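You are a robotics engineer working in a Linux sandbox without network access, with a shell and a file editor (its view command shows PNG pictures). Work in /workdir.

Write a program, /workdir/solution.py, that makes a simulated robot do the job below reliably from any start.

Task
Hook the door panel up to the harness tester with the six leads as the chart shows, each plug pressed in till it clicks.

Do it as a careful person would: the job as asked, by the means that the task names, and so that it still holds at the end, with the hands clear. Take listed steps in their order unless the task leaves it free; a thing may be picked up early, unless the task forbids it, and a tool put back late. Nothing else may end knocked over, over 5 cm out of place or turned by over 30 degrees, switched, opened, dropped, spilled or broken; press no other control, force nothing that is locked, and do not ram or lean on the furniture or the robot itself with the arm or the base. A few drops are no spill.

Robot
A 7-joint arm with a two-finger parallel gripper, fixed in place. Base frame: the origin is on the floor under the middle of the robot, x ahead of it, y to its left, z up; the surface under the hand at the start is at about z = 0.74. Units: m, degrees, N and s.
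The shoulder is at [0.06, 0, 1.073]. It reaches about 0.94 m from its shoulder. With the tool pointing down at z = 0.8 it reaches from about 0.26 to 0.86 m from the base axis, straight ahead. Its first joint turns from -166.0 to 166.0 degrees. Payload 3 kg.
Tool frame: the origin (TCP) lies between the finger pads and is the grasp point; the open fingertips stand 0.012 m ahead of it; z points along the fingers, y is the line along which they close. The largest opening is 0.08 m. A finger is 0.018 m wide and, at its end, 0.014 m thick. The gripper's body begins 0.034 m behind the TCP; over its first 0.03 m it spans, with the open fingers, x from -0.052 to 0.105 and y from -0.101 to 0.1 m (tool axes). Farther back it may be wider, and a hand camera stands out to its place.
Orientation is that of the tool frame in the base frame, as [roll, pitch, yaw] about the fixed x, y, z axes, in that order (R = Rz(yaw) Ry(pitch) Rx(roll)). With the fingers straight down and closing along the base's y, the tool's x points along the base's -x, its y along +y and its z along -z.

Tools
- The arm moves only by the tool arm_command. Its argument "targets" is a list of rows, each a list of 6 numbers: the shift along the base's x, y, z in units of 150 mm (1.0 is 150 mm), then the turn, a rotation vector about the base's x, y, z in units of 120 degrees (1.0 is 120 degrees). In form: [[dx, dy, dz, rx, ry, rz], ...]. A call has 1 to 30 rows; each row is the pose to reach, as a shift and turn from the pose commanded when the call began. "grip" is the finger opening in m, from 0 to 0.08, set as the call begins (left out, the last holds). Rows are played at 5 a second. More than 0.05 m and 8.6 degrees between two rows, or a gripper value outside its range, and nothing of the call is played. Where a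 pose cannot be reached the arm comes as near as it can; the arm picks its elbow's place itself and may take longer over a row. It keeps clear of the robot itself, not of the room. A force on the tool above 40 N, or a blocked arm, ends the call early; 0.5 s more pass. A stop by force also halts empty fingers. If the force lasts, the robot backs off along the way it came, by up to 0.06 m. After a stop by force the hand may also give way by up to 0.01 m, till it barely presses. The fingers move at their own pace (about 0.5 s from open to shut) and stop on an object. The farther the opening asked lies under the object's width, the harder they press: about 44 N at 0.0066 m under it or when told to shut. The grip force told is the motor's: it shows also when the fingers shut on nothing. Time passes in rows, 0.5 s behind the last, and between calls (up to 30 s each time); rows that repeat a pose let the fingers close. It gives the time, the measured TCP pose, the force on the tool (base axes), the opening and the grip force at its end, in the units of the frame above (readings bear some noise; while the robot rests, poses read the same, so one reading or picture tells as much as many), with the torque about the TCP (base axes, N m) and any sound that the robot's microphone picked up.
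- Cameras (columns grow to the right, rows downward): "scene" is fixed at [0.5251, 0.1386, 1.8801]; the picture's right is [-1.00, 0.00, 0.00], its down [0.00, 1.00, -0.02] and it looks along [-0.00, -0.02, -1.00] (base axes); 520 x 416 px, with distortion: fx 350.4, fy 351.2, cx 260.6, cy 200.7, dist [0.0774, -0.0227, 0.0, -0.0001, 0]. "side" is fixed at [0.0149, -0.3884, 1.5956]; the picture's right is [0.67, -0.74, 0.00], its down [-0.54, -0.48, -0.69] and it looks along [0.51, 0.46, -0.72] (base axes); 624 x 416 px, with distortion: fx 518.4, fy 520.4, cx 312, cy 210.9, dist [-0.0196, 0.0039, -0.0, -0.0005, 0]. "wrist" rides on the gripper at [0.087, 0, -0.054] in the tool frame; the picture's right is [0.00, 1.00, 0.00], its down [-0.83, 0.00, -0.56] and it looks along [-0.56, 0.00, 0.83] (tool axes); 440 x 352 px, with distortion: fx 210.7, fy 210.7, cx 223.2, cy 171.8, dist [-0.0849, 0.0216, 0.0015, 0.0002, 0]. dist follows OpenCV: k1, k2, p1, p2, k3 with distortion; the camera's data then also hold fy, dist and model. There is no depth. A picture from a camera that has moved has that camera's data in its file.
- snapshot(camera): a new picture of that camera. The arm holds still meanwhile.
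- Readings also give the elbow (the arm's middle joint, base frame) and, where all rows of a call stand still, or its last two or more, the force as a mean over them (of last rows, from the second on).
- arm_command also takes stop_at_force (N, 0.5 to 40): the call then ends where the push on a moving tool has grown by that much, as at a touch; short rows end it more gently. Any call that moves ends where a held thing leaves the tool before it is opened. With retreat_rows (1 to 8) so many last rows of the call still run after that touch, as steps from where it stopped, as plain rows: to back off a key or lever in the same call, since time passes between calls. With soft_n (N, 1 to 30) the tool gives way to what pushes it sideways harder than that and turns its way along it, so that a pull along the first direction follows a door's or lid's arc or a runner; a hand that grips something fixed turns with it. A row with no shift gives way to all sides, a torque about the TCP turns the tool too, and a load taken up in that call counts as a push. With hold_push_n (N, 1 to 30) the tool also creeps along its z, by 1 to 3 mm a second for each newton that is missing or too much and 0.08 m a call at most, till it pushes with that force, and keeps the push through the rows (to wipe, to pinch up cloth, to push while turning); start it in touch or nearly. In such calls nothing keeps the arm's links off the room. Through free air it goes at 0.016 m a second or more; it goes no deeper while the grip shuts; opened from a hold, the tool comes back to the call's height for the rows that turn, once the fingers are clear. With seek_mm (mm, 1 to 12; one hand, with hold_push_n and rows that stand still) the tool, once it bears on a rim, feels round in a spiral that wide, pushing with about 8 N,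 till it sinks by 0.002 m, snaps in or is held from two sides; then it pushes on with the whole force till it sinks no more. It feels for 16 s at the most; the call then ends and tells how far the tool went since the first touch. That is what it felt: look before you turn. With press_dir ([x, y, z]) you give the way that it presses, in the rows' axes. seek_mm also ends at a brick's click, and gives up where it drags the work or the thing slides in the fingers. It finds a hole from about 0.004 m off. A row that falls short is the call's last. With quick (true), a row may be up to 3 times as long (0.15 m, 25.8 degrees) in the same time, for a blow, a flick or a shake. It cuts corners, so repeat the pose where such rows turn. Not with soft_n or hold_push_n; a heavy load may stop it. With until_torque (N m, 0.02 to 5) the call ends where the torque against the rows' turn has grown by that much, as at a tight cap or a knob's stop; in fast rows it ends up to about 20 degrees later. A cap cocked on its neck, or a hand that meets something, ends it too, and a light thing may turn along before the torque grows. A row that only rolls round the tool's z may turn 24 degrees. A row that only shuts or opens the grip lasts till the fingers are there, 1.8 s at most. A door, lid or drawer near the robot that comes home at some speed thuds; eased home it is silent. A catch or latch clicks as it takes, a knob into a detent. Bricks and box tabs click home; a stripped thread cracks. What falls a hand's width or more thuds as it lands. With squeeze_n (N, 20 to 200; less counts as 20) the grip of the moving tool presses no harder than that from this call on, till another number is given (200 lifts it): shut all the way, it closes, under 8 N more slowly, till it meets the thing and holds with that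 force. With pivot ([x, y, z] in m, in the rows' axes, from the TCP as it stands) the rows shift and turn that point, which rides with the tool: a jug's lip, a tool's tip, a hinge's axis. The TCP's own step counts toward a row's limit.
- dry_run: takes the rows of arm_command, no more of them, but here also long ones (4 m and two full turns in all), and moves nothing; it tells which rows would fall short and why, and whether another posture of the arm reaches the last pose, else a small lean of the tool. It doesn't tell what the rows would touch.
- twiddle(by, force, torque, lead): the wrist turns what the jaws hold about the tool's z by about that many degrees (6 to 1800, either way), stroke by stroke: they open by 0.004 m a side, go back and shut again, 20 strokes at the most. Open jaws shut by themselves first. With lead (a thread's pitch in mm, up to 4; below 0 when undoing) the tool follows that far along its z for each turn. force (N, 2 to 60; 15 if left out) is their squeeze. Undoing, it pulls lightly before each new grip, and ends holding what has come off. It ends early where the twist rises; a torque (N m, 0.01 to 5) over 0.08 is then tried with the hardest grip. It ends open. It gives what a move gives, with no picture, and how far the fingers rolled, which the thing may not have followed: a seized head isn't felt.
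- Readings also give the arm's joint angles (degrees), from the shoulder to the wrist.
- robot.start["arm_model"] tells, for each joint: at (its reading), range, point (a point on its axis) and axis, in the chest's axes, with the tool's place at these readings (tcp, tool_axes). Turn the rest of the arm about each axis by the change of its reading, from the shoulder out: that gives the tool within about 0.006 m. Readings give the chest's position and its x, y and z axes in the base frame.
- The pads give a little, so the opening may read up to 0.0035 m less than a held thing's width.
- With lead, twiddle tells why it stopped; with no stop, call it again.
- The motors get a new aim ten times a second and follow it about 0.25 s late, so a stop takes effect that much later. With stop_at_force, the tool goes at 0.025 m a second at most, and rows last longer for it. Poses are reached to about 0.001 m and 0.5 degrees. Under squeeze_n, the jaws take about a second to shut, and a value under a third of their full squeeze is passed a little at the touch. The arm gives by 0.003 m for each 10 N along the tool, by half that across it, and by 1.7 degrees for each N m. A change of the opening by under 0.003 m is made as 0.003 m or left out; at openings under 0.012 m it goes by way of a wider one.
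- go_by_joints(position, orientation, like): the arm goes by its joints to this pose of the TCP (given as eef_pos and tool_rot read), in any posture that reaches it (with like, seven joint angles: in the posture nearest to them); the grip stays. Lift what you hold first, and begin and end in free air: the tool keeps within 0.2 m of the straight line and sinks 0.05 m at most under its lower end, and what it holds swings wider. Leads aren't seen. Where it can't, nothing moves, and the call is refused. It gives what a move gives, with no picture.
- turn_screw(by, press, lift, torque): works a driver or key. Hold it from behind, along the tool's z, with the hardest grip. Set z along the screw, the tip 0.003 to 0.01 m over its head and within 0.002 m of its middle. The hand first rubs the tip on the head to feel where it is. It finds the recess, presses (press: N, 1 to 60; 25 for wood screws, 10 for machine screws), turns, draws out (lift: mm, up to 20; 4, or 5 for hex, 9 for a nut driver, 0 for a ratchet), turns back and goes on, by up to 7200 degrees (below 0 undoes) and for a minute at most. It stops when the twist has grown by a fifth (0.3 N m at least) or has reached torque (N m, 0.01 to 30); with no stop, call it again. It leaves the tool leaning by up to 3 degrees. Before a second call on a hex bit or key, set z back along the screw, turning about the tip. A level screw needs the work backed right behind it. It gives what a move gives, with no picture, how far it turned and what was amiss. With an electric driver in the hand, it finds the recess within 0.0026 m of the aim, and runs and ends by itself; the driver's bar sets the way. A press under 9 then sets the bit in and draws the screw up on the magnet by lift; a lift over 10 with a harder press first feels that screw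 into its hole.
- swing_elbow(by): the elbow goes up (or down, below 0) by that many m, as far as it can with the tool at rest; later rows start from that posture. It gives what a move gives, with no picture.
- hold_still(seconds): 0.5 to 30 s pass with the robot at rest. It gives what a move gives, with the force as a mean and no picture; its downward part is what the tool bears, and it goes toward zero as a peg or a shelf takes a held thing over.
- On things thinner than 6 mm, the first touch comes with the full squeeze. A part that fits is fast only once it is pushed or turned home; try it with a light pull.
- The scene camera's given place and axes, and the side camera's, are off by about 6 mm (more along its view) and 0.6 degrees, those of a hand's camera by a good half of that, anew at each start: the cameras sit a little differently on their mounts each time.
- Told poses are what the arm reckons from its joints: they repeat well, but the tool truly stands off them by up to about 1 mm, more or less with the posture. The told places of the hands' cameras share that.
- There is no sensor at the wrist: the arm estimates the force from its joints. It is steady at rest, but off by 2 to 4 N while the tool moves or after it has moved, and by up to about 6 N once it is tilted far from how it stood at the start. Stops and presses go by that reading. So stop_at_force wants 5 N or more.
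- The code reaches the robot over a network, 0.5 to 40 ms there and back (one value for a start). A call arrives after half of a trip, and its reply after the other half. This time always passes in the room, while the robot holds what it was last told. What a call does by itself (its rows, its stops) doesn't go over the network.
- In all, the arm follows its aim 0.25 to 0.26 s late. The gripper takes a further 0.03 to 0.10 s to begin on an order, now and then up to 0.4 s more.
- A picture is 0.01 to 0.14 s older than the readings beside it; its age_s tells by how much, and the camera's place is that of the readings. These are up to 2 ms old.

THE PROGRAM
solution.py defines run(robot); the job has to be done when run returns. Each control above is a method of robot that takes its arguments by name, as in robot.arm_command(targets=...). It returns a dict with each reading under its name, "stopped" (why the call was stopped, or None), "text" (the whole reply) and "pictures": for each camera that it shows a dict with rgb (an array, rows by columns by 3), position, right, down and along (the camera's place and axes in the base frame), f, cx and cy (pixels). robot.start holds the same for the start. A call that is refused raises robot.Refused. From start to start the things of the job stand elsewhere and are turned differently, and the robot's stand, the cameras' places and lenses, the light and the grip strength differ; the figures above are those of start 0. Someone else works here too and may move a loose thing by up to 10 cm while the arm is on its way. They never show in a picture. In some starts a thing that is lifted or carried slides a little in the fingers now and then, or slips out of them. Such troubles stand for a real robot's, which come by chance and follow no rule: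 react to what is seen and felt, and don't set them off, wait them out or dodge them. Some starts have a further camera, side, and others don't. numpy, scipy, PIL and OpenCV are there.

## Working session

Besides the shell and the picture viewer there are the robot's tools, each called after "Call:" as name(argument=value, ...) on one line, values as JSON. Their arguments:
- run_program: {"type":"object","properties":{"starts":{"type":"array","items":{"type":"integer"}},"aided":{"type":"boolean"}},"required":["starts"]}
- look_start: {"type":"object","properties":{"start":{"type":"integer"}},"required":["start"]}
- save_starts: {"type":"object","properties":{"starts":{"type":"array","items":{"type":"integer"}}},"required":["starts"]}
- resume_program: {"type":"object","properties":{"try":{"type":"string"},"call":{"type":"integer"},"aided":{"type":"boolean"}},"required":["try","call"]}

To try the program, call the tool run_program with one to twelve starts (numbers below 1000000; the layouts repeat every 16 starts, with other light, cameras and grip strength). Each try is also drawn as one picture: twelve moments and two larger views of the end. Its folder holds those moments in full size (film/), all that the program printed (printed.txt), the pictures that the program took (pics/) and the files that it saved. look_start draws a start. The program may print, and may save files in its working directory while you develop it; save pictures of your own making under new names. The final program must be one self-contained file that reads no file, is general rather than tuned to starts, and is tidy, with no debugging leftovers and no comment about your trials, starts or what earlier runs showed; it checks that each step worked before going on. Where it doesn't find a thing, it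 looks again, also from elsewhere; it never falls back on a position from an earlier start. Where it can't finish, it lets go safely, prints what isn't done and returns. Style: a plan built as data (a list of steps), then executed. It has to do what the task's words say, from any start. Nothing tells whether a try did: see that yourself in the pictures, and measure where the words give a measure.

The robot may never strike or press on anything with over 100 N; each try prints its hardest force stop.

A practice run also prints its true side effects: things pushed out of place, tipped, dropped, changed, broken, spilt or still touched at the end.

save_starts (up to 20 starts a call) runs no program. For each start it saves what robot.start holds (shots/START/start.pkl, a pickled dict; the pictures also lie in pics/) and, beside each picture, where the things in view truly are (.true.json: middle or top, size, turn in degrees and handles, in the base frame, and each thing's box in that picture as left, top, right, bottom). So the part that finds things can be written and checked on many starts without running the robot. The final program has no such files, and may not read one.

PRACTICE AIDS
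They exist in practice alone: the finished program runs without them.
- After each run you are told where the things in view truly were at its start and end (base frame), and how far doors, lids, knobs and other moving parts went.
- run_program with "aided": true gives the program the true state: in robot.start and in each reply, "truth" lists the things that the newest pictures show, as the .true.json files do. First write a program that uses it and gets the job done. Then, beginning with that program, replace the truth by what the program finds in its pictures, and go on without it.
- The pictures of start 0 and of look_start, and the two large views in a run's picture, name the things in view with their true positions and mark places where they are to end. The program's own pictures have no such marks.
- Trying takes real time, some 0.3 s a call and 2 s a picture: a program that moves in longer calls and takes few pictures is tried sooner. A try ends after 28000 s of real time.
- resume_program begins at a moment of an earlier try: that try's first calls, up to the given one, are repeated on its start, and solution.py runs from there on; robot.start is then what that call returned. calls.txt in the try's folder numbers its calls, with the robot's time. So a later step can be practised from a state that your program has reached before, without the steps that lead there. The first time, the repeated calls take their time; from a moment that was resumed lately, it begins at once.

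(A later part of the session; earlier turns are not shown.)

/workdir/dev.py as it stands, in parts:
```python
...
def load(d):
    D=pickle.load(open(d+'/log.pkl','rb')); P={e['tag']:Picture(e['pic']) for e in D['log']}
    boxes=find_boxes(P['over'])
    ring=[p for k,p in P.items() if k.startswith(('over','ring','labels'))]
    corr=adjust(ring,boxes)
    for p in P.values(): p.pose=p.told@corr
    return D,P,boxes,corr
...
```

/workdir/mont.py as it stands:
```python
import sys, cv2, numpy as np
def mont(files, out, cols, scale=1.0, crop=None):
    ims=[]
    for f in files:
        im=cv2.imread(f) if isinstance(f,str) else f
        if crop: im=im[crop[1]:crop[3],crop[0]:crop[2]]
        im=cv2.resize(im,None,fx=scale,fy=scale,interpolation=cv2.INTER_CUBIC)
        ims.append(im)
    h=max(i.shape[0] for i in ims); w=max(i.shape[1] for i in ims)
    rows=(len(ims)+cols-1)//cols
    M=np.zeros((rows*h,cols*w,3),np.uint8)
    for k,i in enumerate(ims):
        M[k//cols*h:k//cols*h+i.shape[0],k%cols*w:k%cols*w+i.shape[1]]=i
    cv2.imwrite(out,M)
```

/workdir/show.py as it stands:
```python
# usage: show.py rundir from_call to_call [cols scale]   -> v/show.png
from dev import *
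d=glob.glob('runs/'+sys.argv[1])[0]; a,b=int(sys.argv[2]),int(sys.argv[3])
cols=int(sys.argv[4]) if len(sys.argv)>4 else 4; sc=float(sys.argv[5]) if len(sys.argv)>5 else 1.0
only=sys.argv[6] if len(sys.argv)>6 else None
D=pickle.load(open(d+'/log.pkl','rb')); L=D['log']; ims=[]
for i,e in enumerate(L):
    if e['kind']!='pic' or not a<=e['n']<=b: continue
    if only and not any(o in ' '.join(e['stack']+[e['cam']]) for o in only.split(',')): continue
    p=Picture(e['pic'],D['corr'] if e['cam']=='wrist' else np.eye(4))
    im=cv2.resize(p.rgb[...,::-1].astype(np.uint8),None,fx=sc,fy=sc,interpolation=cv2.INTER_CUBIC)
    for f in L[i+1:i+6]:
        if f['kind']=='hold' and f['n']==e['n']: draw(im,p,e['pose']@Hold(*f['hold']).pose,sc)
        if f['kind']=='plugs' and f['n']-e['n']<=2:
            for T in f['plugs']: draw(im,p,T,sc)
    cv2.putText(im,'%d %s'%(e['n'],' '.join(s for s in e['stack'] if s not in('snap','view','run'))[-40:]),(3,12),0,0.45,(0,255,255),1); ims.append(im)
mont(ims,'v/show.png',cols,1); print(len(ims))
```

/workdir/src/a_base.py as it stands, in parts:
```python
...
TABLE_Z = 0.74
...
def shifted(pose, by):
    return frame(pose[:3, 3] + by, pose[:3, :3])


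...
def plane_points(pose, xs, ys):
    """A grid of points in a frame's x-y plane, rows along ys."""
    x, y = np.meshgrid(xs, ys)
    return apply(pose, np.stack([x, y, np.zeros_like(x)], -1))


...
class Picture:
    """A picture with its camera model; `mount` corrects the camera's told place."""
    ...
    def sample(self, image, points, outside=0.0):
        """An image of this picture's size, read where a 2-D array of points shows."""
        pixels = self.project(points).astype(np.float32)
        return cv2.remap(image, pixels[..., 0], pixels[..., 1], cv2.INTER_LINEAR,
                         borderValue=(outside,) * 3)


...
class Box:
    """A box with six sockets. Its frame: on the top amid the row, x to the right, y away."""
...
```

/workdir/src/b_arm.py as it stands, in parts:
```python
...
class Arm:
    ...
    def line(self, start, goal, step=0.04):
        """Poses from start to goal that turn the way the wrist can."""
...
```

Call:
run_program(starts=[0,10,1,7,9,12], aided=true)

```text
start 0: the program ran to its end; ended at 741 s after 409 calls; force stops 6, the hardest at 46 N; side effects: none; picture: runs/015_start0/film.png
truly, at the start (base frame, m): red lead middle [0.434, 0.527, 0.745]; red plug middle [0.411, 0.418, 0.747], turned 69.0 degrees; red plug middle [0.451, 0.417, 0.747], turned -1.0 degrees; green lead middle [0.494, 0.555, 0.744]; green plug middle [0.529, 0.455, 0.747], turned -42.0 degrees; green plug middle [0.566, 0.462, 0.747], turned 117.0 degrees; white lead middle [0.645, 0.486, 0.743]; white plug middle [0.603, 0.382, 0.747], turned -175.0 degrees; white plug middle [0.642, 0.374, 0.747], turned -60.0 degrees; yellow lead middle [0.483, -0.266, 0.743]; yellow plug middle [0.46, -0.156, 0.747],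 turned 95.0 degrees; yellow plug middle [0.5, -0.155, 0.747], turned -156.0 degrees; orange lead middle [0.439, -0.184, 0.744]; orange plug middle [0.439, -0.072, 0.747], turned 70.0 degrees; orange plug middle [0.478, -0.083, 0.747], turned 105.0 degrees; blue lead middle [0.723, -0.231, 0.743]
truly, at the end (base frame, m): red lead middle [0.559, 0.379, 0.758]; red plug middle [0.444, 0.415, 0.749], turned -110.0 degrees; red plug middle [0.465, 0.393, 0.749], turned -112.0 degrees; green lead middle [0.564, 0.096, 0.84]; green plug middle [0.577, 0.056, 0.809], turned 1.0 degrees; green plug middle [0.496, 0.045, 0.783], turned 178.0 degrees; white lead middle [0.573, 0.117, 0.835]; white plug middle [0.5, 0.101, 0.783], turned -3.0 degrees; white plug middle [0.575, 0.168, 0.809], turned -1.0 degrees; yellow lead middle [0.581, 0.222, 0.827]; yellow plug middle [0.507, 0.213, 0.783], turned -4.0 degrees; yellow plug middle [0.573, 0.28, 0.809], turned -179.0 degrees; orange lead middle [0.591, 0.103, 0.825]; orange plug middle [0.578, 0.0, 0.809], turned 0.0 degrees; orange plug middle [0.503, 0.157, 0.783], turned -3.0 degrees; blue lead middle [0.574, 0.184, 0.857]

start 10: the program ran to its end; ended at 873 s after 575 calls; force stops 9, the hardest at 45 N; side effects: none; picture: runs/015_start10/film.png
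truly, at the start (base frame, m): red lead middle [0.503, 0.445, 0.743]; red plug middle [0.527, 0.335, 0.747], turned -123.0 degrees; red plug middle [0.564, 0.351, 0.747], turned -28.0 degrees; green lead middle [0.632, 0.469, 0.744]; green plug middle [0.613, 0.349, 0.747], turned 99.0 degrees; green plug middle [0.656, 0.37, 0.748], turned -99.0 degrees; white lead middle [0.688, 0.402, 0.743]; white plug middle [0.687, 0.291, 0.747], turned -89.0 degrees; white plug middle [0.728, 0.296, 0.747], turned -87.0 degrees; yellow lead middle [0.502, -0.318, 0.744]; yellow plug middle [0.464, -0.211, 0.747], turned 64.0 degrees; yellow plug middle [0.504, -0.208, 0.747], turned -75.0 degrees; orange lead middle [0.541, -0.339, 0.744]; orange plug middle [0.556, -0.227, 0.747], turned 119.0 degrees; orange plug middle [0.594, -0.24, 0.747], turned 166.0 degrees; blue lead middle [0.828, -0.219, 0.743]
truly, at the end (base frame, m): red lead middle [0.629, 0.199, 0.844]; red plug middle [0.668, 0.13, 0.809], turned 0.0 degrees; red plug middle [0.572, 0.173, 0.783], turned -6.0 degrees; green lead middle [0.632, 0.469, 0.744]; green plug middle [0.613, 0.349, 0.747], turned 99.0 degrees; green plug middle [0.656, 0.37, 0.748], turned -99.0 degrees; white lead middle [0.688, 0.402, 0.743]; white plug middle [0.688, 0.291, 0.747], turned -176.0 degrees; white plug middle [0.728, 0.296, 0.747], turned -100.0 degrees; yellow lead middle [0.587, 0.152, 0.813]; yellow plug middle [0.668, 0.186, 0.809], turned 179.0 degrees; yellow plug middle [0.562, 0.062, 0.783], turned -4.0 degrees; orange lead middle [0.657, -0.01, 0.825]; orange plug middle [0.667, -0.094, 0.809], turned -1.0 degrees; orange plug middle [0.557, 0.006, 0.783], turned -4.0 degrees; blue lead middle [0.828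, -0.219, 0.743]

start 1: the program ran to its end; ended at 988 s after 525 calls; force stops 3, the hardest at 44 N; side effects: none; picture: runs/015_start1/film.png
truly, at the start (base frame, m): red lead middle [0.714, -0.033, 0.744]; red plug middle [0.613, -0.082, 0.747], turned 30.0 degrees; red plug middle [0.638, -0.114, 0.748], turned -142.0 degrees; green lead middle [0.734, -0.073, 0.744]; green plug middle [0.683, -0.179, 0.747], turned 115.0 degrees; green plug middle [0.726, -0.179, 0.747], turned 180.0 degrees; white lead middle [0.822, -0.178, 0.743]; white plug middle [0.78, -0.282, 0.747], turned -176.0 degrees; white plug middle [0.819, -0.29, 0.747], turned -61.0 degrees; yellow lead middle [0.124, -0.493, 0.743]; yellow plug middle [0.223, -0.44, 0.747], turned -112.0 degrees; yellow plug middle [0.236, -0.479, 0.747], turned 166.0 degrees; orange lead middle [0.215, -0.587, 0.743]; orange plug middle [0.304, -0.519, 0.747], turned -133.0 degrees; orange plug middle [0.322, -0.555, 0.747], turned 169.0 degrees; blue lead middle [0.287, -0.683, 0.743]
truly, at the end (base frame, m): red lead middle [0.589, -0.29, 0.83]; red plug middle [0.565, -0.203, 0.783], turned -44.0 degrees; red plug middle [0.617, -0.324, 0.81], turned 132.0 degrees; green lead middle [0.449, -0.464, 0.824]; green plug middle [0.375, -0.409, 0.783], turned 137.0 degrees; green plug middle [0.491, -0.434, 0.809], turned 130.0 degrees; white lead middle [0.499, -0.378, 0.849]; white plug middle [0.574, -0.361, 0.809], turned 131.0 degrees; white plug middle [0.413, -0.367, 0.783], turned -40.0 degrees; yellow lead middle [0.584, -0.317, 0.827]; yellow plug middle [0.489, -0.285, 0.783], turned -43.0 degrees; yellow plug middle [0.659, -0.287, 0.809], turned 130.0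 degrees; orange lead middle [0.506, -0.405, 0.825]; orange plug middle [0.448, -0.472, 0.809], turned -50.0 degrees; orange plug middle [0.451, -0.326, 0.783], turned -40.0 degrees; blue lead middle [0.556, -0.327, 0.828]

start 7: the program ran to its end; ended at 879 s after 487 calls; force stops 3, the hardest at 40 N; side effects: none; picture: runs/015_start7/film.png
truly, at the start (base frame, m): red lead middle [0.064, 0.615, 0.743]; red plug middle [0.168, 0.573, 0.747], turned 132.0 degrees; red plug middle [0.176, 0.612, 0.747], turned -143.0 degrees; green lead middle [0.191, 0.619, 0.743]; green plug middle [0.196, 0.508, 0.747], turned 80.0 degrees; green plug middle [0.226, 0.534, 0.747], turned -162.0 degrees; white lead middle [0.212, 0.743, 0.743]; white plug middle [0.283, 0.656, 0.747], turned -114.0 degrees; white plug middle [0.309, 0.687, 0.747], turned 1.0 degrees; yellow lead middle [0.635, 0.056, 0.744]; yellow plug middle [0.567, 0.145, 0.747], turned 40.0 degrees; yellow plug middle [0.592, 0.158, 0.747], turned -39.0 degrees; orange lead middle [0.615, 0.128, 0.743]; orange plug middle [0.543, 0.215, 0.747], turned 111.0 degrees; orange plug middle [0.578, 0.233, 0.747], turned 155.0 degrees; blue lead middle [0.818, 0.302, 0.743]
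truly, at the end (base frame, m): red lead middle [0.179, 0.501, 0.776]; red plug middle [0.285, 0.482, 0.783], turned 49.0 degrees; red plug middle [0.114, 0.636, 0.752], turned 163.0 degrees; green lead middle [0.545, 0.38, 0.831]; green plug middle [0.526, 0.407, 0.809], turned -135.0 degrees; green plug middle [0.502, 0.304, 0.783], turned -128.0 degrees; white lead middle [0.429, 0.441, 0.818]; white plug middle [0.458, 0.34, 0.783], turned -127.0 degrees; white plug middle [0.449, 0.487, 0.809], turned -136.0 degrees; yellow lead middle [0.418, 0.495, 0.827]; yellow plug middle [0.372, 0.411, 0.783], turned 49.0 degrees; yellow plug middle [0.37, 0.567, 0.809], turned -136.0 degrees; orange lead middle [0.501, 0.426, 0.82]; orange plug middle [0.566, 0.367, 0.809], turned 42.0 degrees; orange plug middle [0.415, 0.376, 0.783], turned 52.0 degrees; blue lead middle [0.412, 0.489, 0.83]

start 9: the program ran to its end; ended at 1606 s after 830 calls; force stops 8, the hardest at 53 N; side effects: none; picture: runs/015_start9/film.png
truly, at the start (base frame, m): red lead middle [0.312, 0.49, 0.743]; red plug middle [0.296, 0.372, 0.747], turned 113.0 degrees; red plug middle [0.345, 0.389, 0.747], turned -75.0 degrees; green lead middle [0.403, 0.473, 0.743]; green plug middle [0.415, 0.364, 0.747], turned -155.0 degrees; green plug middle [0.453, 0.371, 0.747], turned 8.0 degrees; white lead middle [0.586, 0.43, 0.743]; white plug middle [0.627, 0.325, 0.747], turned -132.0 degrees; white plug middle [0.661, 0.346, 0.747], turned -17.0 degrees; yellow lead middle [0.299, -0.223, 0.743]; yellow plug middle [0.299, -0.11, 0.747], turned -80.0 degrees; yellow plug middle [0.338, -0.118, 0.747], turned -138.0 degrees; orange lead middle [0.469, -0.258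, 0.743]; orange plug middle [0.423, -0.155, 0.747], turned -56.0 degrees; orange plug middle [0.462, -0.146, 0.747], turned -114.0 degrees; blue lead middle [0.586, -0.275, 0.743]
truly, at the end (base frame, m): red lead middle [0.433, 0.358, 0.774]; red plug middle [0.437, 0.253, 0.783], turned -4.0 degrees; red plug middle [0.457, 0.44, 0.752], turned -83.0 degrees; green lead middle [0.499, -0.027, 0.823]; green plug middle [0.529, 0.023, 0.809], turned 176.0 degrees; green plug middle [0.428, -0.027, 0.784], turned 0.0 degrees; white lead middle [0.487, 0.062, 0.824]; white plug middle [0.535, 0.135, 0.809], turned -3.0 degrees; white plug middle [0.43, 0.029, 0.783], turned 0.0 degrees; yellow lead middle [0.497, 0.197, 0.818]; yellow plug middle [0.434, 0.14, 0.783], turned -2.0 degrees; yellow plug middle [0.49, 0.263, 0.752], turned -169.0 degrees; orange lead middle [0.442, -0.008, 0.819]; orange plug middle [0.432, 0.084, 0.783], turned 180.0 degrees; orange plug middle [0.526, -0.034, 0.809], turned -3.0 degrees; blue lead middle [0.497, 0.129, 0.833]

start 12: the program ran to its end; ended at 1078 s after 626 calls; force stops 12, the hardest at 63 N; side effects: none; picture: runs/015_start12/film.png
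truly, at the start (base frame, m): red lead middle [0.674, -0.088, 0.743]; red plug middle [0.61, -0.179, 0.747], turned -171.0 degrees; red plug middle [0.646, -0.196, 0.747], turned -76.0 degrees; green lead middle [0.749, -0.172, 0.743]; green plug middle [0.661, -0.242, 0.747], turned 155.0 degrees; green plug middle [0.691, -0.268, 0.747], turned -90.0 degrees; white lead middle [0.869, -0.273, 0.743]; white plug middle [0.802, -0.363, 0.747], turned 170.0 degrees; white plug middle [0.838, -0.381, 0.747], turned -75.0 degrees; yellow lead middle [0.192, -0.614, 0.743]; yellow plug middle [0.199, -0.502, 0.747], turned -83.0 degrees; yellow plug middle [0.237, -0.512, 0.747], turned -141.0 degrees; orange lead middle [0.252, -0.723, 0.743]; orange plug middle [0.298, -0.621, 0.747], turned -105.0 degrees; orange plug middle [0.331, -0.644, 0.747], turned -163.0 degrees; blue lead middle [0.318, -0.75, 0.743]
truly, at the end (base frame, m): red lead middle [0.527, -0.344, 0.827]; red plug middle [0.565, -0.31, 0.783], turned -47.0 degrees; red plug middle [0.568, -0.416, 0.809], turned -46.0 degrees; green lead middle [0.453, -0.508, 0.823]; green plug middle [0.359, -0.5, 0.783], turned 135.0 degrees; green plug middle [0.447, -0.532, 0.809], turned 133.0 degrees; white lead middle [0.416, -0.577, 0.813]; white plug middle [0.399, -0.462, 0.783], turned 131.0 degrees; white plug middle [0.332, -0.694, 0.749], turned -128.0 degrees; yellow lead middle [0.583, -0.41, 0.82]; yellow plug middle [0.483, -0.386, 0.783], turned -48.0 degrees; yellow plug middle [0.607, -0.377, 0.809], turned 134.0 degrees; orange lead middle [0.477, -0.517, 0.823]; orange plug middle [0.406, -0.571, 0.809], turned -48.0 degrees; orange plug middle [0.441, -0.424, 0.784], turned -46.0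 degrees; blue lead middle [0.544, -0.436, 0.83]
```

```bash
cd /workdir; for d in runs/015_*; do echo "#### $d"; grep -E '^(!!|END|\[)' $d/notes.txt | cut -c1-200; done
```

```text
#### runs/015_start0
['orange', 'white', 'green', 'yellow', 'blue', 'red'] {'yellow': [0.31, 0.04], 'white': [0.55, 0.22], 'blue': [0.25, 0.23], 'orange': [0.23, -0.02], 'red': [-0.27, -0.08], 'green': [-0.32, 0.03]}
!! the arm stopped: stopped in row 5: the force on the tool passed its limit at 46 N (the readings are from after the stop); the commanded pose is now the measured one; looking from elsewhere
!! the arm stopped: stopped in row 3: the force on the tool passed its limit at 40 N (the readings are from after the stop); the commanded pose is now the measured one; looking from elsewhere
!! the arm stopped: stopped in row 4: the force on the tool passed its limit at 40 N (the readings are from after the stop); the commanded pose is now the measured one; looking from elsewhere
!! red lead to panel socket 1: the arm stopped: stopped in row 1: the force on the tool passed its limit at 40 N (the readings are from after the stop); the commanded pose is now the measured one
!! red lead to panel socket 1: something was in the way
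!! red lead to panel socket 1: the arm stopped: stopped in row 1: the force on the tool passed its limit at 40 N (the readings are from after the stop); the commanded pose is now the measured one
!! red lead to panel socket 1: something was in the way
!! red lead to panel socket 1: something was in the way
!! red lead to panel socket 1: the fingers closed to 0.0210 m, which is no plug
!!!! gave up red all tries failed
END seated 10 t 741 cpu 34
#### runs/015_start1
['orange', 'white', 'green', 'yellow', 'blue', 'red'] {'yellow': [0.28, -0.08], 'white': [0.67, 0.12], 'blue': [0.3, 0.13], 'orange': [0.28, 0.04], 'red': [-0.26, -0.03], 'green': [-0.26, 0.08]}
!! the arm stopped: stopped in row 4: the force on the tool passed its limit at 44 N (the readings are from after the stop); the commanded pose is now the measured one; looking from elsewhere
!! the arm stopped: stopped in row 9: the force on the tool passed its limit at 40 N (the readings are from after the stop); the commanded pose is now the measured one; looking from elsewhere
!! the arm stopped: stopped in row 3: the force on the tool passed its limit at 40 N (the readings are from after the stop); the commanded pose is now the measured one; looking from elsewhere
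!! white lead to panel socket 5: the arm fell short
!! red lead to tester socket 2: the arm fell short
!! red lead to tester socket 2: the arm fell short
!! red lead to tester socket 2: the arm fell short
END seated 12 t 987 cpu 40
#### runs/015_start10
['orange', 'white', 'green', 'yellow', 'blue', 'red'] {'yellow': [0.25, -0.05], 'white': [0.59, 0.21], 'blue': [0.12, 0.28], 'orange': [0.27, 0.04], 'red': [-0.31, -0.04], 'green': [-0.34, 0.05]}
!! the arm stopped: stopped in row 5: the force on the tool passed its limit at 42 N (the readings are from after the stop); the commanded pose is now the measured one; looking from elsewhere
!! the arm stopped: stopped in row 4: the force on the tool passed its limit at 40 N (the readings are from after the stop); the commanded pose is now the measured one; looking from elsewhere
!! the arm stopped: stopped in row 5: the force on the tool passed its limit at 40 N (the readings are from after the stop); the commanded pose is now the measured one; looking from elsewhere
!! the arm stopped: stopped in row 6: the force on the tool passed its limit at 40 N (the readings are from after the stop); the commanded pose is now the measured one; looking from elsewhere
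!! white lead to panel socket 5: the arm fell short
!! white lead to panel socket 5: the arm fell short
!! the arm fell short; looking from elsewhere
!! the arm fell short; looking from elsewhere
!! the arm fell short; looking from elsewhere
!! the arm fell short; looking from elsewhere
!! the arm fell short; looking from elsewhere
!! the arm fell short; looking from elsewhere
!! the arm fell short; looking from elsewhere
!! the arm fell short; looking from elsewhere
!! white lead to panel socket 5: no loose white plug was found
!! the arm fell short; looking from elsewhere
!! the arm fell short; looking from elsewhere
!! the arm fell short; looking from elsewhere
!! the arm fell short; looking from elsewhere
!! the arm fell short; looking from elsewhere
!! the arm fell short; looking from elsewhere
!! the arm fell short; looking from elsewhere
!! the arm fell short; looking from elsewhere
!! white lead to panel socket 5: no loose white plug was found
!! the arm fell short; looking from elsewhere
!! the arm fell short; looking from elsewhere
!! the arm fell short; looking from elsewhere
!! the arm fell short; looking from elsewhere
!! the arm fell short; looking from elsewhere
!! the arm fell short; looking from elsewhere
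!! the arm fell short; looking from elsewhere
!! the arm stopped: stopped in row 3: the force on the tool passed its limit at 40 N (the readings are from after the stop); the commanded pose is now the measured one; looking from elsewhere
!! white lead to panel socket 5: no loose white plug was found
!! the arm stopped: stopped in row 3: the force on the tool passed its limit at 45 N (the readings are from after the stop); the commanded pose is now the measured one; looking from elsewhere
!! the arm stopped: stopped in row 4: the force on the tool passed its limit at 42 N (the readings are from after the stop); the commanded pose is now the measured one; looking from elsewhere
!! the arm stopped: stopped in row 5: the force on the tool passed its limit at 40 N (the readings are from after the stop); the commanded pose is now the measured one; looking from elsewhere
!! the arm stopped: stopped in row 6: the force on the tool passed its limit at 40 N (the readings are from after the stop); the commanded pose is now the measured one; looking from elsewhere
!! the arm fell short; looking from elsewhere
!! the arm fell short; looking from elsewhere
!! the arm fell short; looking from elsewhere
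!! the arm fell short; looking from elsewhere
!! white lead to panel socket 5: no loose white plug was found
!!!! gave up white all tries failed
!! the arm fell short; looking from elsewhere
!! the arm fell short; looking from elsewhere
!! the arm fell short; looking from elsewhere
!! the arm fell short; looking from elsewhere
!! green lead to panel socket 6: no loose green plug was found
!! the arm fell short; looking from elsewhere
!! the arm fell short; looking from elsewhere
!! the arm fell short; looking from elsewhere
!! the arm fell short; looking from elsewhere
!! green lead to panel socket 6: no loose green plug was found
!! the arm fell short; looking from elsewhere
!! the arm fell short; looking from elsewhere
!! the arm fell short; looking from elsewhere
!! the arm fell short; looking from elsewhere
!! green lead to panel socket 6: no loose green plug was found
!! the arm fell short; looking from elsewhere
!! the arm fell short; looking from elsewhere
!! the arm fell short; looking from elsewhere
!! the arm fell short; looking from elsewhere
!! green lead to panel socket 6: no loose green plug was found
!! the arm fell short; looking from elsewhere
!! the arm fell short; looking from elsewhere
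!! the arm fell short; looking from elsewhere
!! the arm fell short; looking from elsewhere
!! green lead to panel socket 6: no loose green plug was found
!! the arm fell short; looking from elsewhere
!! the arm fell short; looking from elsewhere
!! the arm fell short; looking from elsewhere
!! the arm fell short; looking from elsewhere
!! green lead to panel socket 6: no loose green plug was found
!!!! gave up green all tries failed
!! yellow lead to panel socket 3: held like this, the plug cannot go into its socket
!! yellow lead to tester socket 1: the hand has no room to take the plug
!! yellow lead to tester socket 1: the hand has no room to take the plug
!! yellow lead to tester socket 1: the hand has no room to take the plug
!! blue lead to panel socket 2: the hand has no room to take the plug
!! blue lead to panel socket 2: the hand has no room to take the plug
!! blue lead to panel socket 2: the hand has no room to take the plug
!! blue lead to panel socket 2: the hand has no room to take the plug
!! blue lead to panel socket 2: the hand has no room to take the plug
!! blue lead to panel socket 2: the hand has no room to take the plug
!!!! gave up blue all tries failed
END seated 6 t 873 cpu 60
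#### runs/015_start12
['orange', 'white', 'green', 'yellow', 'blue', 'red'] {'yellow': [0.26, -0.08], 'white': [0.63, 0.12], 'blue': [0.23, 0.15], 'orange': [0.27, 0.07], 'red': [-0.27, -0.05], 'green': [-0.27, 0.03]}
!! the arm stopped: stopped in row 5: the force on the tool passed its limit at 45 N (the readings are from after the stop); the commanded pose is now the measured one; looking from elsewhere
!! the arm stopped: stopped in row 10: the force on the tool passed its limit at 40 N (the readings are from after the stop); the commanded pose is now the measured one; looking from elsewhere
!! the arm stopped: stopped in row 6: the force on the tool passed its limit at 46 N (the readings are from after the stop); the commanded pose is now the measured one; looking from elsewhere
!! there is no place to look from; looking from elsewhere
!! white lead to tester socket 3: the plug is no longer where it lay
!! the arm stopped: stopped in row 10: the force on the tool passed its limit at 42 N (the readings are from after the stop); the commanded pose is now the measured one; looking from elsewhere
!! there is no place to look from; looking from elsewhere
!! the arm stopped: stopped in row 6: the force on the tool passed its limit at 53 N (the readings are from after the stop); the commanded pose is now the measured one; looking from elsewhere
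!! white lead to tester socket 3: no loose white plug was found
!! there is no place to look from; looking from elsewhere
!! the arm stopped: stopped in row 4: the force on the tool passed its limit at 40 N (the readings are from after the stop); the commanded pose is now the measured one; looking from elsewhere
!! there is no place to look from; looking from elsewhere
!! white lead to tester socket 3: no loose white plug was found
!! there is no place to look from; looking from elsewhere
!! the arm stopped: stopped in row 7: the force on the tool passed its limit at 40 N (the readings are from after the stop); the commanded pose is now the measured one; looking from elsewhere
!! the arm stopped: stopped in row 6: the force on the tool passed its limit at 61 N (the readings are from after the stop); the commanded pose is now the measured one; looking from elsewhere
!! there is no place to look from; looking from elsewhere
!! white lead to tester socket 3: no loose white plug was found
!! there is no place to look from; looking from elsewhere
!! there is no place to look from; looking from elsewhere
!! there is no place to look from; looking from elsewhere
!! the arm stopped: stopped in row 5: the force on the tool passed its limit at 45 N (the readings are from after the stop); the commanded pose is now the measured one; looking from elsewhere
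!! white lead to tester socket 3: no loose white plug was found
!! the arm stopped: stopped in row 5: the force on the tool passed its limit at 63 N (the readings are from after the stop); the commanded pose is now the measured one; looking from elsewhere
!! there is no place to look from; looking from elsewhere
!! the arm stopped: stopped in row 5: the force on the tool passed its limit at 40 N (the readings are from after the stop); the commanded pose is now the measured one; looking from elsewhere
!! there is no place to look from; looking from elsewhere
!! white lead to tester socket 3: no loose white plug was found
!!!! gave up white all tries failed
!! blue lead to panel socket 2: the fingers closed to 0.0000 m, which is no plug
!! blue lead to panel socket 2: the hand has no room to take the plug
!! blue lead to panel socket 2: the arm fell short
END seated 11 t 1078 cpu 74
#### runs/015_start7
['orange', 'white', 'green', 'yellow', 'blue', 'red'] {'yellow': [0.3, -0.07], 'white': [0.67, 0.05], 'blue': [0.29, 0.25], 'orange': [0.24, -0.03], 'red': [-0.3, 0.01], 'green': [-0.23, -0.02]}
!! the arm stopped: stopped in row 15: the force on the tool passed its limit at 40 N (the readings are from after the stop); the commanded pose is now the measured one; looking from elsewhere
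!! the arm stopped: stopped in row 10: the force on the tool passed its limit at 40 N (the readings are from after the stop); the commanded pose is now the measured one; looking from elsewhere
!! the arm stopped: stopped in row 6: the force on the tool passed its limit at 40 N (the readings are from after the stop); the commanded pose is now the measured one; looking from elsewhere
!! red lead to panel socket 1: something was in the way
!! red lead to panel socket 1: something was in the way
!! red lead to panel socket 1: something was in the way
!! red lead to tester socket 2: the plug has turned in the fingers
!! red lead to tester socket 2: the fingers closed to 0.0216 m, which is no plug
!! red lead to tester socket 2: the fingers closed to 0.0216 m, which is no plug
!! red lead to tester socket 2: the fingers closed to 0.0218 m, which is no plug
!! red lead to tester socket 2: the fingers closed to 0.0218 m, which is no plug
!! red lead to tester socket 2: the fingers closed to 0.0223 m, which is no plug
!!!! gave up red all tries failed
END seated 11 t 878 cpu 40
#### runs/015_start9
['orange', 'white', 'green', 'yellow', 'blue', 'red'] {'yellow': [0.24, -0.09], 'white': [0.57, 0.18], 'blue': [0.28, 0.2], 'orange': [0.27, 0.0], 'red': [-0.27, -0.12], 'green': [-0.26, -0.01]}
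!! orange lead to tester socket 6: the plug has turned in the fingers
!! the arm stopped: stopped in row 5: the force on the tool passed its limit at 40 N (the readings are from after the stop); the commanded pose is now the measured one; looking from elsewhere
!! the arm stopped: stopped in row 4: the force on the tool passed its limit at 53 N (the readings are from after the stop); the commanded pose is now the measured one; looking from elsewhere
!! the arm stopped: stopped in row 6: the force on the tool passed its limit at 46 N (the readings are from after the stop); the commanded pose is now the measured one; looking from elsewhere
!! white lead to tester socket 3: held like this, the plug cannot go into its socket
!! green lead to panel socket 6: something was in the way
!! green lead to tester socket 5: the plug did not click
!! green lead to tester socket 5: the plug did not click
!! yellow lead to tester socket 1: something was in the way
!! yellow lead to tester socket 1: the hand has no room to take the plug
!! yellow lead to tester socket 1: the hand has no room to take the plug
!! yellow lead to tester socket 1: the hand has no room to take the plug
!! yellow lead to tester socket 1: the hand has no room to take the plug
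!! yellow lead to tester socket 1: the hand has no room to take the plug
!!!! gave up yellow all tries failed
!! red lead to tester socket 2: the plug did not click
!! red lead to tester socket 2: the fingers closed to 0.0215 m, which is no plug
!! red lead to tester socket 2: the fingers closed to 0.0223 m, which is no plug
!! red lead to tester socket 2: the fingers closed to 0.0223 m, which is no plug
!! red lead to tester socket 2: the fingers closed to 0.0223 m, which is no plug
!! red lead to tester socket 2: the plug did not click
!!!! gave up red all tries failed
END seated 10 t 1606 cpu 55
```

```bash
cd /workdir && cat > endpics.py <<'E'
# usage: endpics.py run [cam filter]  -> last wrist look pictures of each start
from dev import *
ims=[]
for d in sorted(glob.glob('runs/%s_*'%sys.argv[1])):
    D=pickle.load(open(d+'/log.pkl','rb')); P=[e for e in D['log'] if e['kind']=='pic' and e['cam']=='wrist']
    for e in P[-4:-2]:
        im=np.ascontiguousarray(e['pic']['rgb'][...,::-1]); cv2.putText(im,d[5:],(3,12),0,0.45,(0,255,255),1); ims.append(im)
mont(ims,'v/end.png',4,1)
E
python endpics.py 015
```

```text
(no output)
```

View /workdir/v/end.png

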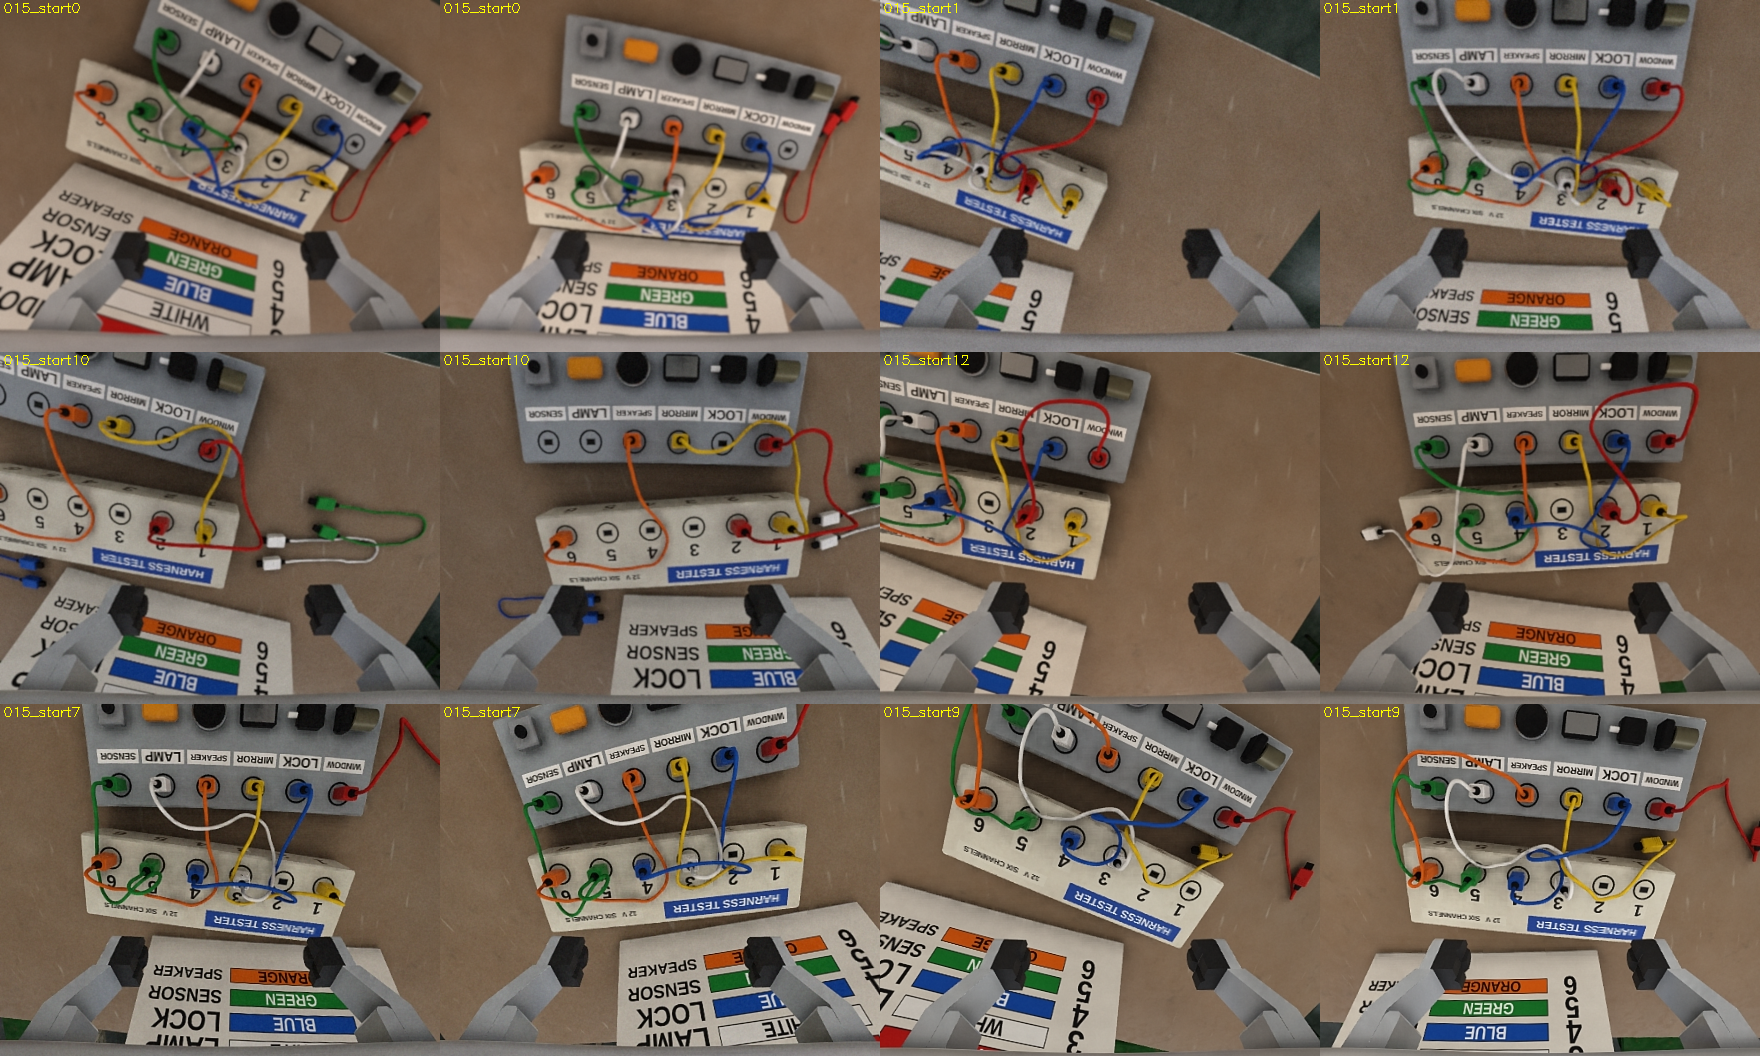

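```bash
cd /workdir && grep -A14 '== white panel' runs/015_start0/notes.txt | head -16 | cut -c1-170; python show.py 015_start0 16 20 4 1 wrist; cp v/show.png v/a.png; n=$(grep -m1 '== white panel' runs/015_start0/notes.txt | awk '{print $6}'); python show.py 015_start0 $n $((n+12)) 4 1 wrist; python - <<'E'
import cv2,numpy as np
a=cv2.imread('/workdir/v/a.png');b=cv2.imread('/workdir/v/show.png')
w=max(a.shape[1],b.shape[1]); f=lambda x:cv2.copyMakeBorder(x,0,0,0,w-x.shape[1],0)
cv2.imwrite('/workdir/v/show.png',np.vstack([f(a),f(b)]))
E
```

```text
== white panel 5 call 76 t 142 q [63, -21, -66, 145, -36, 30, 25]
   call 80 locate/look_at/travel F [0, 7, 1] stopped in row 5: the force on the tool passed its limit at 46 N (the   []
!! the arm stopped: stopped in row 5: the force on the tool passed its limit at 46 N (the readings are from after the stop); the commanded pose is now the measured one; l
   call 85 locate/look_at/travel F [-2, 3, 0] stopped in row 3: the force on the tool passed its limit at 40 N (the   []
!! the arm stopped: stopped in row 3: the force on the tool passed its limit at 40 N (the readings are from after the stop); the commanded pose is now the measured one; l
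   call 92 locate/look_at/travel F [0, 2, -1] stopped in row 4: the force on the tool passed its limit at 40 N (the   []
!! the arm stopped: stopped in row 4: the force on the tool passed its limit at 40 N (the readings are from after the stop); the commanded pose is now the measured one; l
  grasp@104 plug [-0.253, 0.094, 0.007] r 0.72 head -5 pitch 0 xup 1.00 | ang 60 w1 lean 30 open 27 of 2 err [[1.2, 1.0, 0.5]]
  hold@111 [3.1, -0.4, 13.6] 53 w1 guess [1.0, 12.0] 60 match 0.32 0.32 | err [-0.3, -0.5, -0.3] tilt 83 true 90
  hold@116 [-5.5, -0.3, 15.3] 12 w1 guess [-5.0, 19.0] 12 match 0.32 0.32 | err [1.5, -0.5, -2.1] tilt 11 true 13
  hold@122 [-5.5, -0.3, 15.0] 12 w1 guess [-5.0, 15.0] 12 match 0.36 0.36 | err [2.4, -0.1, -1.9] tilt 0 true 1
   call 125 press_home F [0, 2, 1] stopped in row 5: it sank and bears again, or is held from two sides;  snap [1.3, 0.4, -8.8]
   call 126 let_go/ease F [1, 2, -10]   []
== white tester 3 call 128 t 229 q [67, -14, -59, 135, -9, 66, -158]
  grasp@134 plug [0.319, -0.111, 0.007] r 0.37 head -10 pitch 0 xup 1.00 | ang 80 w1 lean 10 open 27 of 1 err [[1.2, 0.8, 0.5]]
2
4
```

View /workdir/v/show.png

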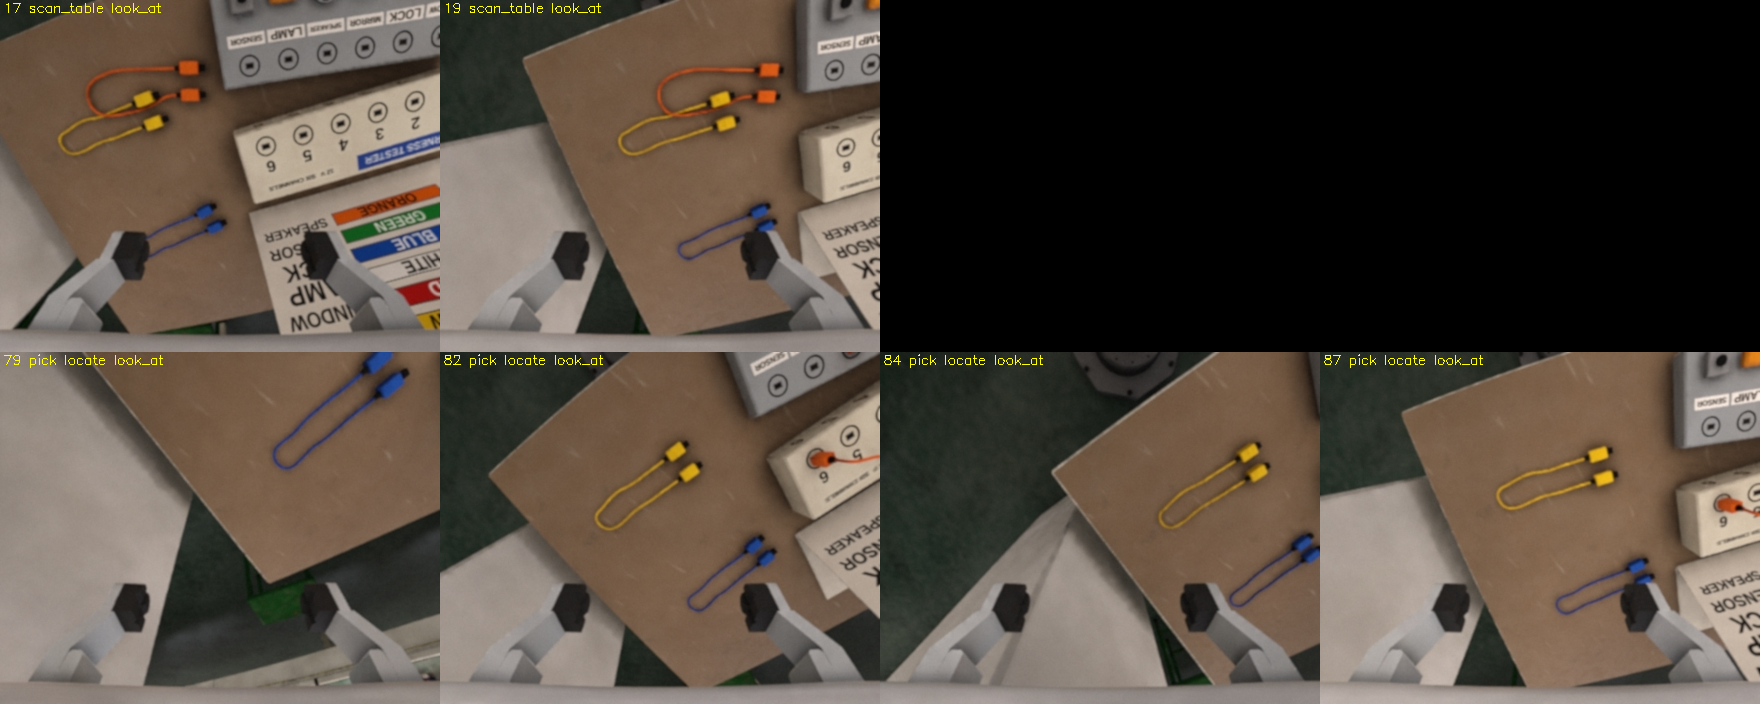

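```bash
cd /workdir && ls runs/015_start0/film | head -20; python - <<'E'
from dev import *
ims=[]
for s in (0,1,7,9,10,12):
    D=pickle.load(open('runs/015_start%d/log.pkl'%s,'rb'))
    st=pickle.load(open('shots/%d/start.pkl'%s,'rb'))
    p=Picture(st['pictures']['scene']); P=Box('panel',*D['bench'][1]); top=shifted(P.pose,Z*(TABLE_Z-P.place[2]))
    xs=np.arange(-0.9,0.9,0.003); ys=np.arange(0.6,-0.5,-0.003)
    im=p.sample(p.rgb,plane_points(top,xs,ys))[...,::-1].astype(np.uint8).copy()
    for x in (-0.5,0,0.5): cv2.line(im,(int((x+0.9)/0.003),0),(int((x+0.9)/0.003),999),(0,255,255),1)
    for y in (-0.2,0,0.4): cv2.line(im,(0,int((0.6-y)/0.003)),(999,int((0.6-y)/0.003)),(0,255,255),1)
    cv2.putText(im,str(s),(3,14),0,0.5,(0,255,255),1); ims.append(im)
mont(ims,'v/a.png',3,1)
E
```

```text
00_0s.png
01_27s.png
02_69s.png
03_94s.png
04_137s.png
05_175s.png
06_249s.png
07_315s.png
08_444s.png
09_551s.png
10_720s.png
11_741s.png
```

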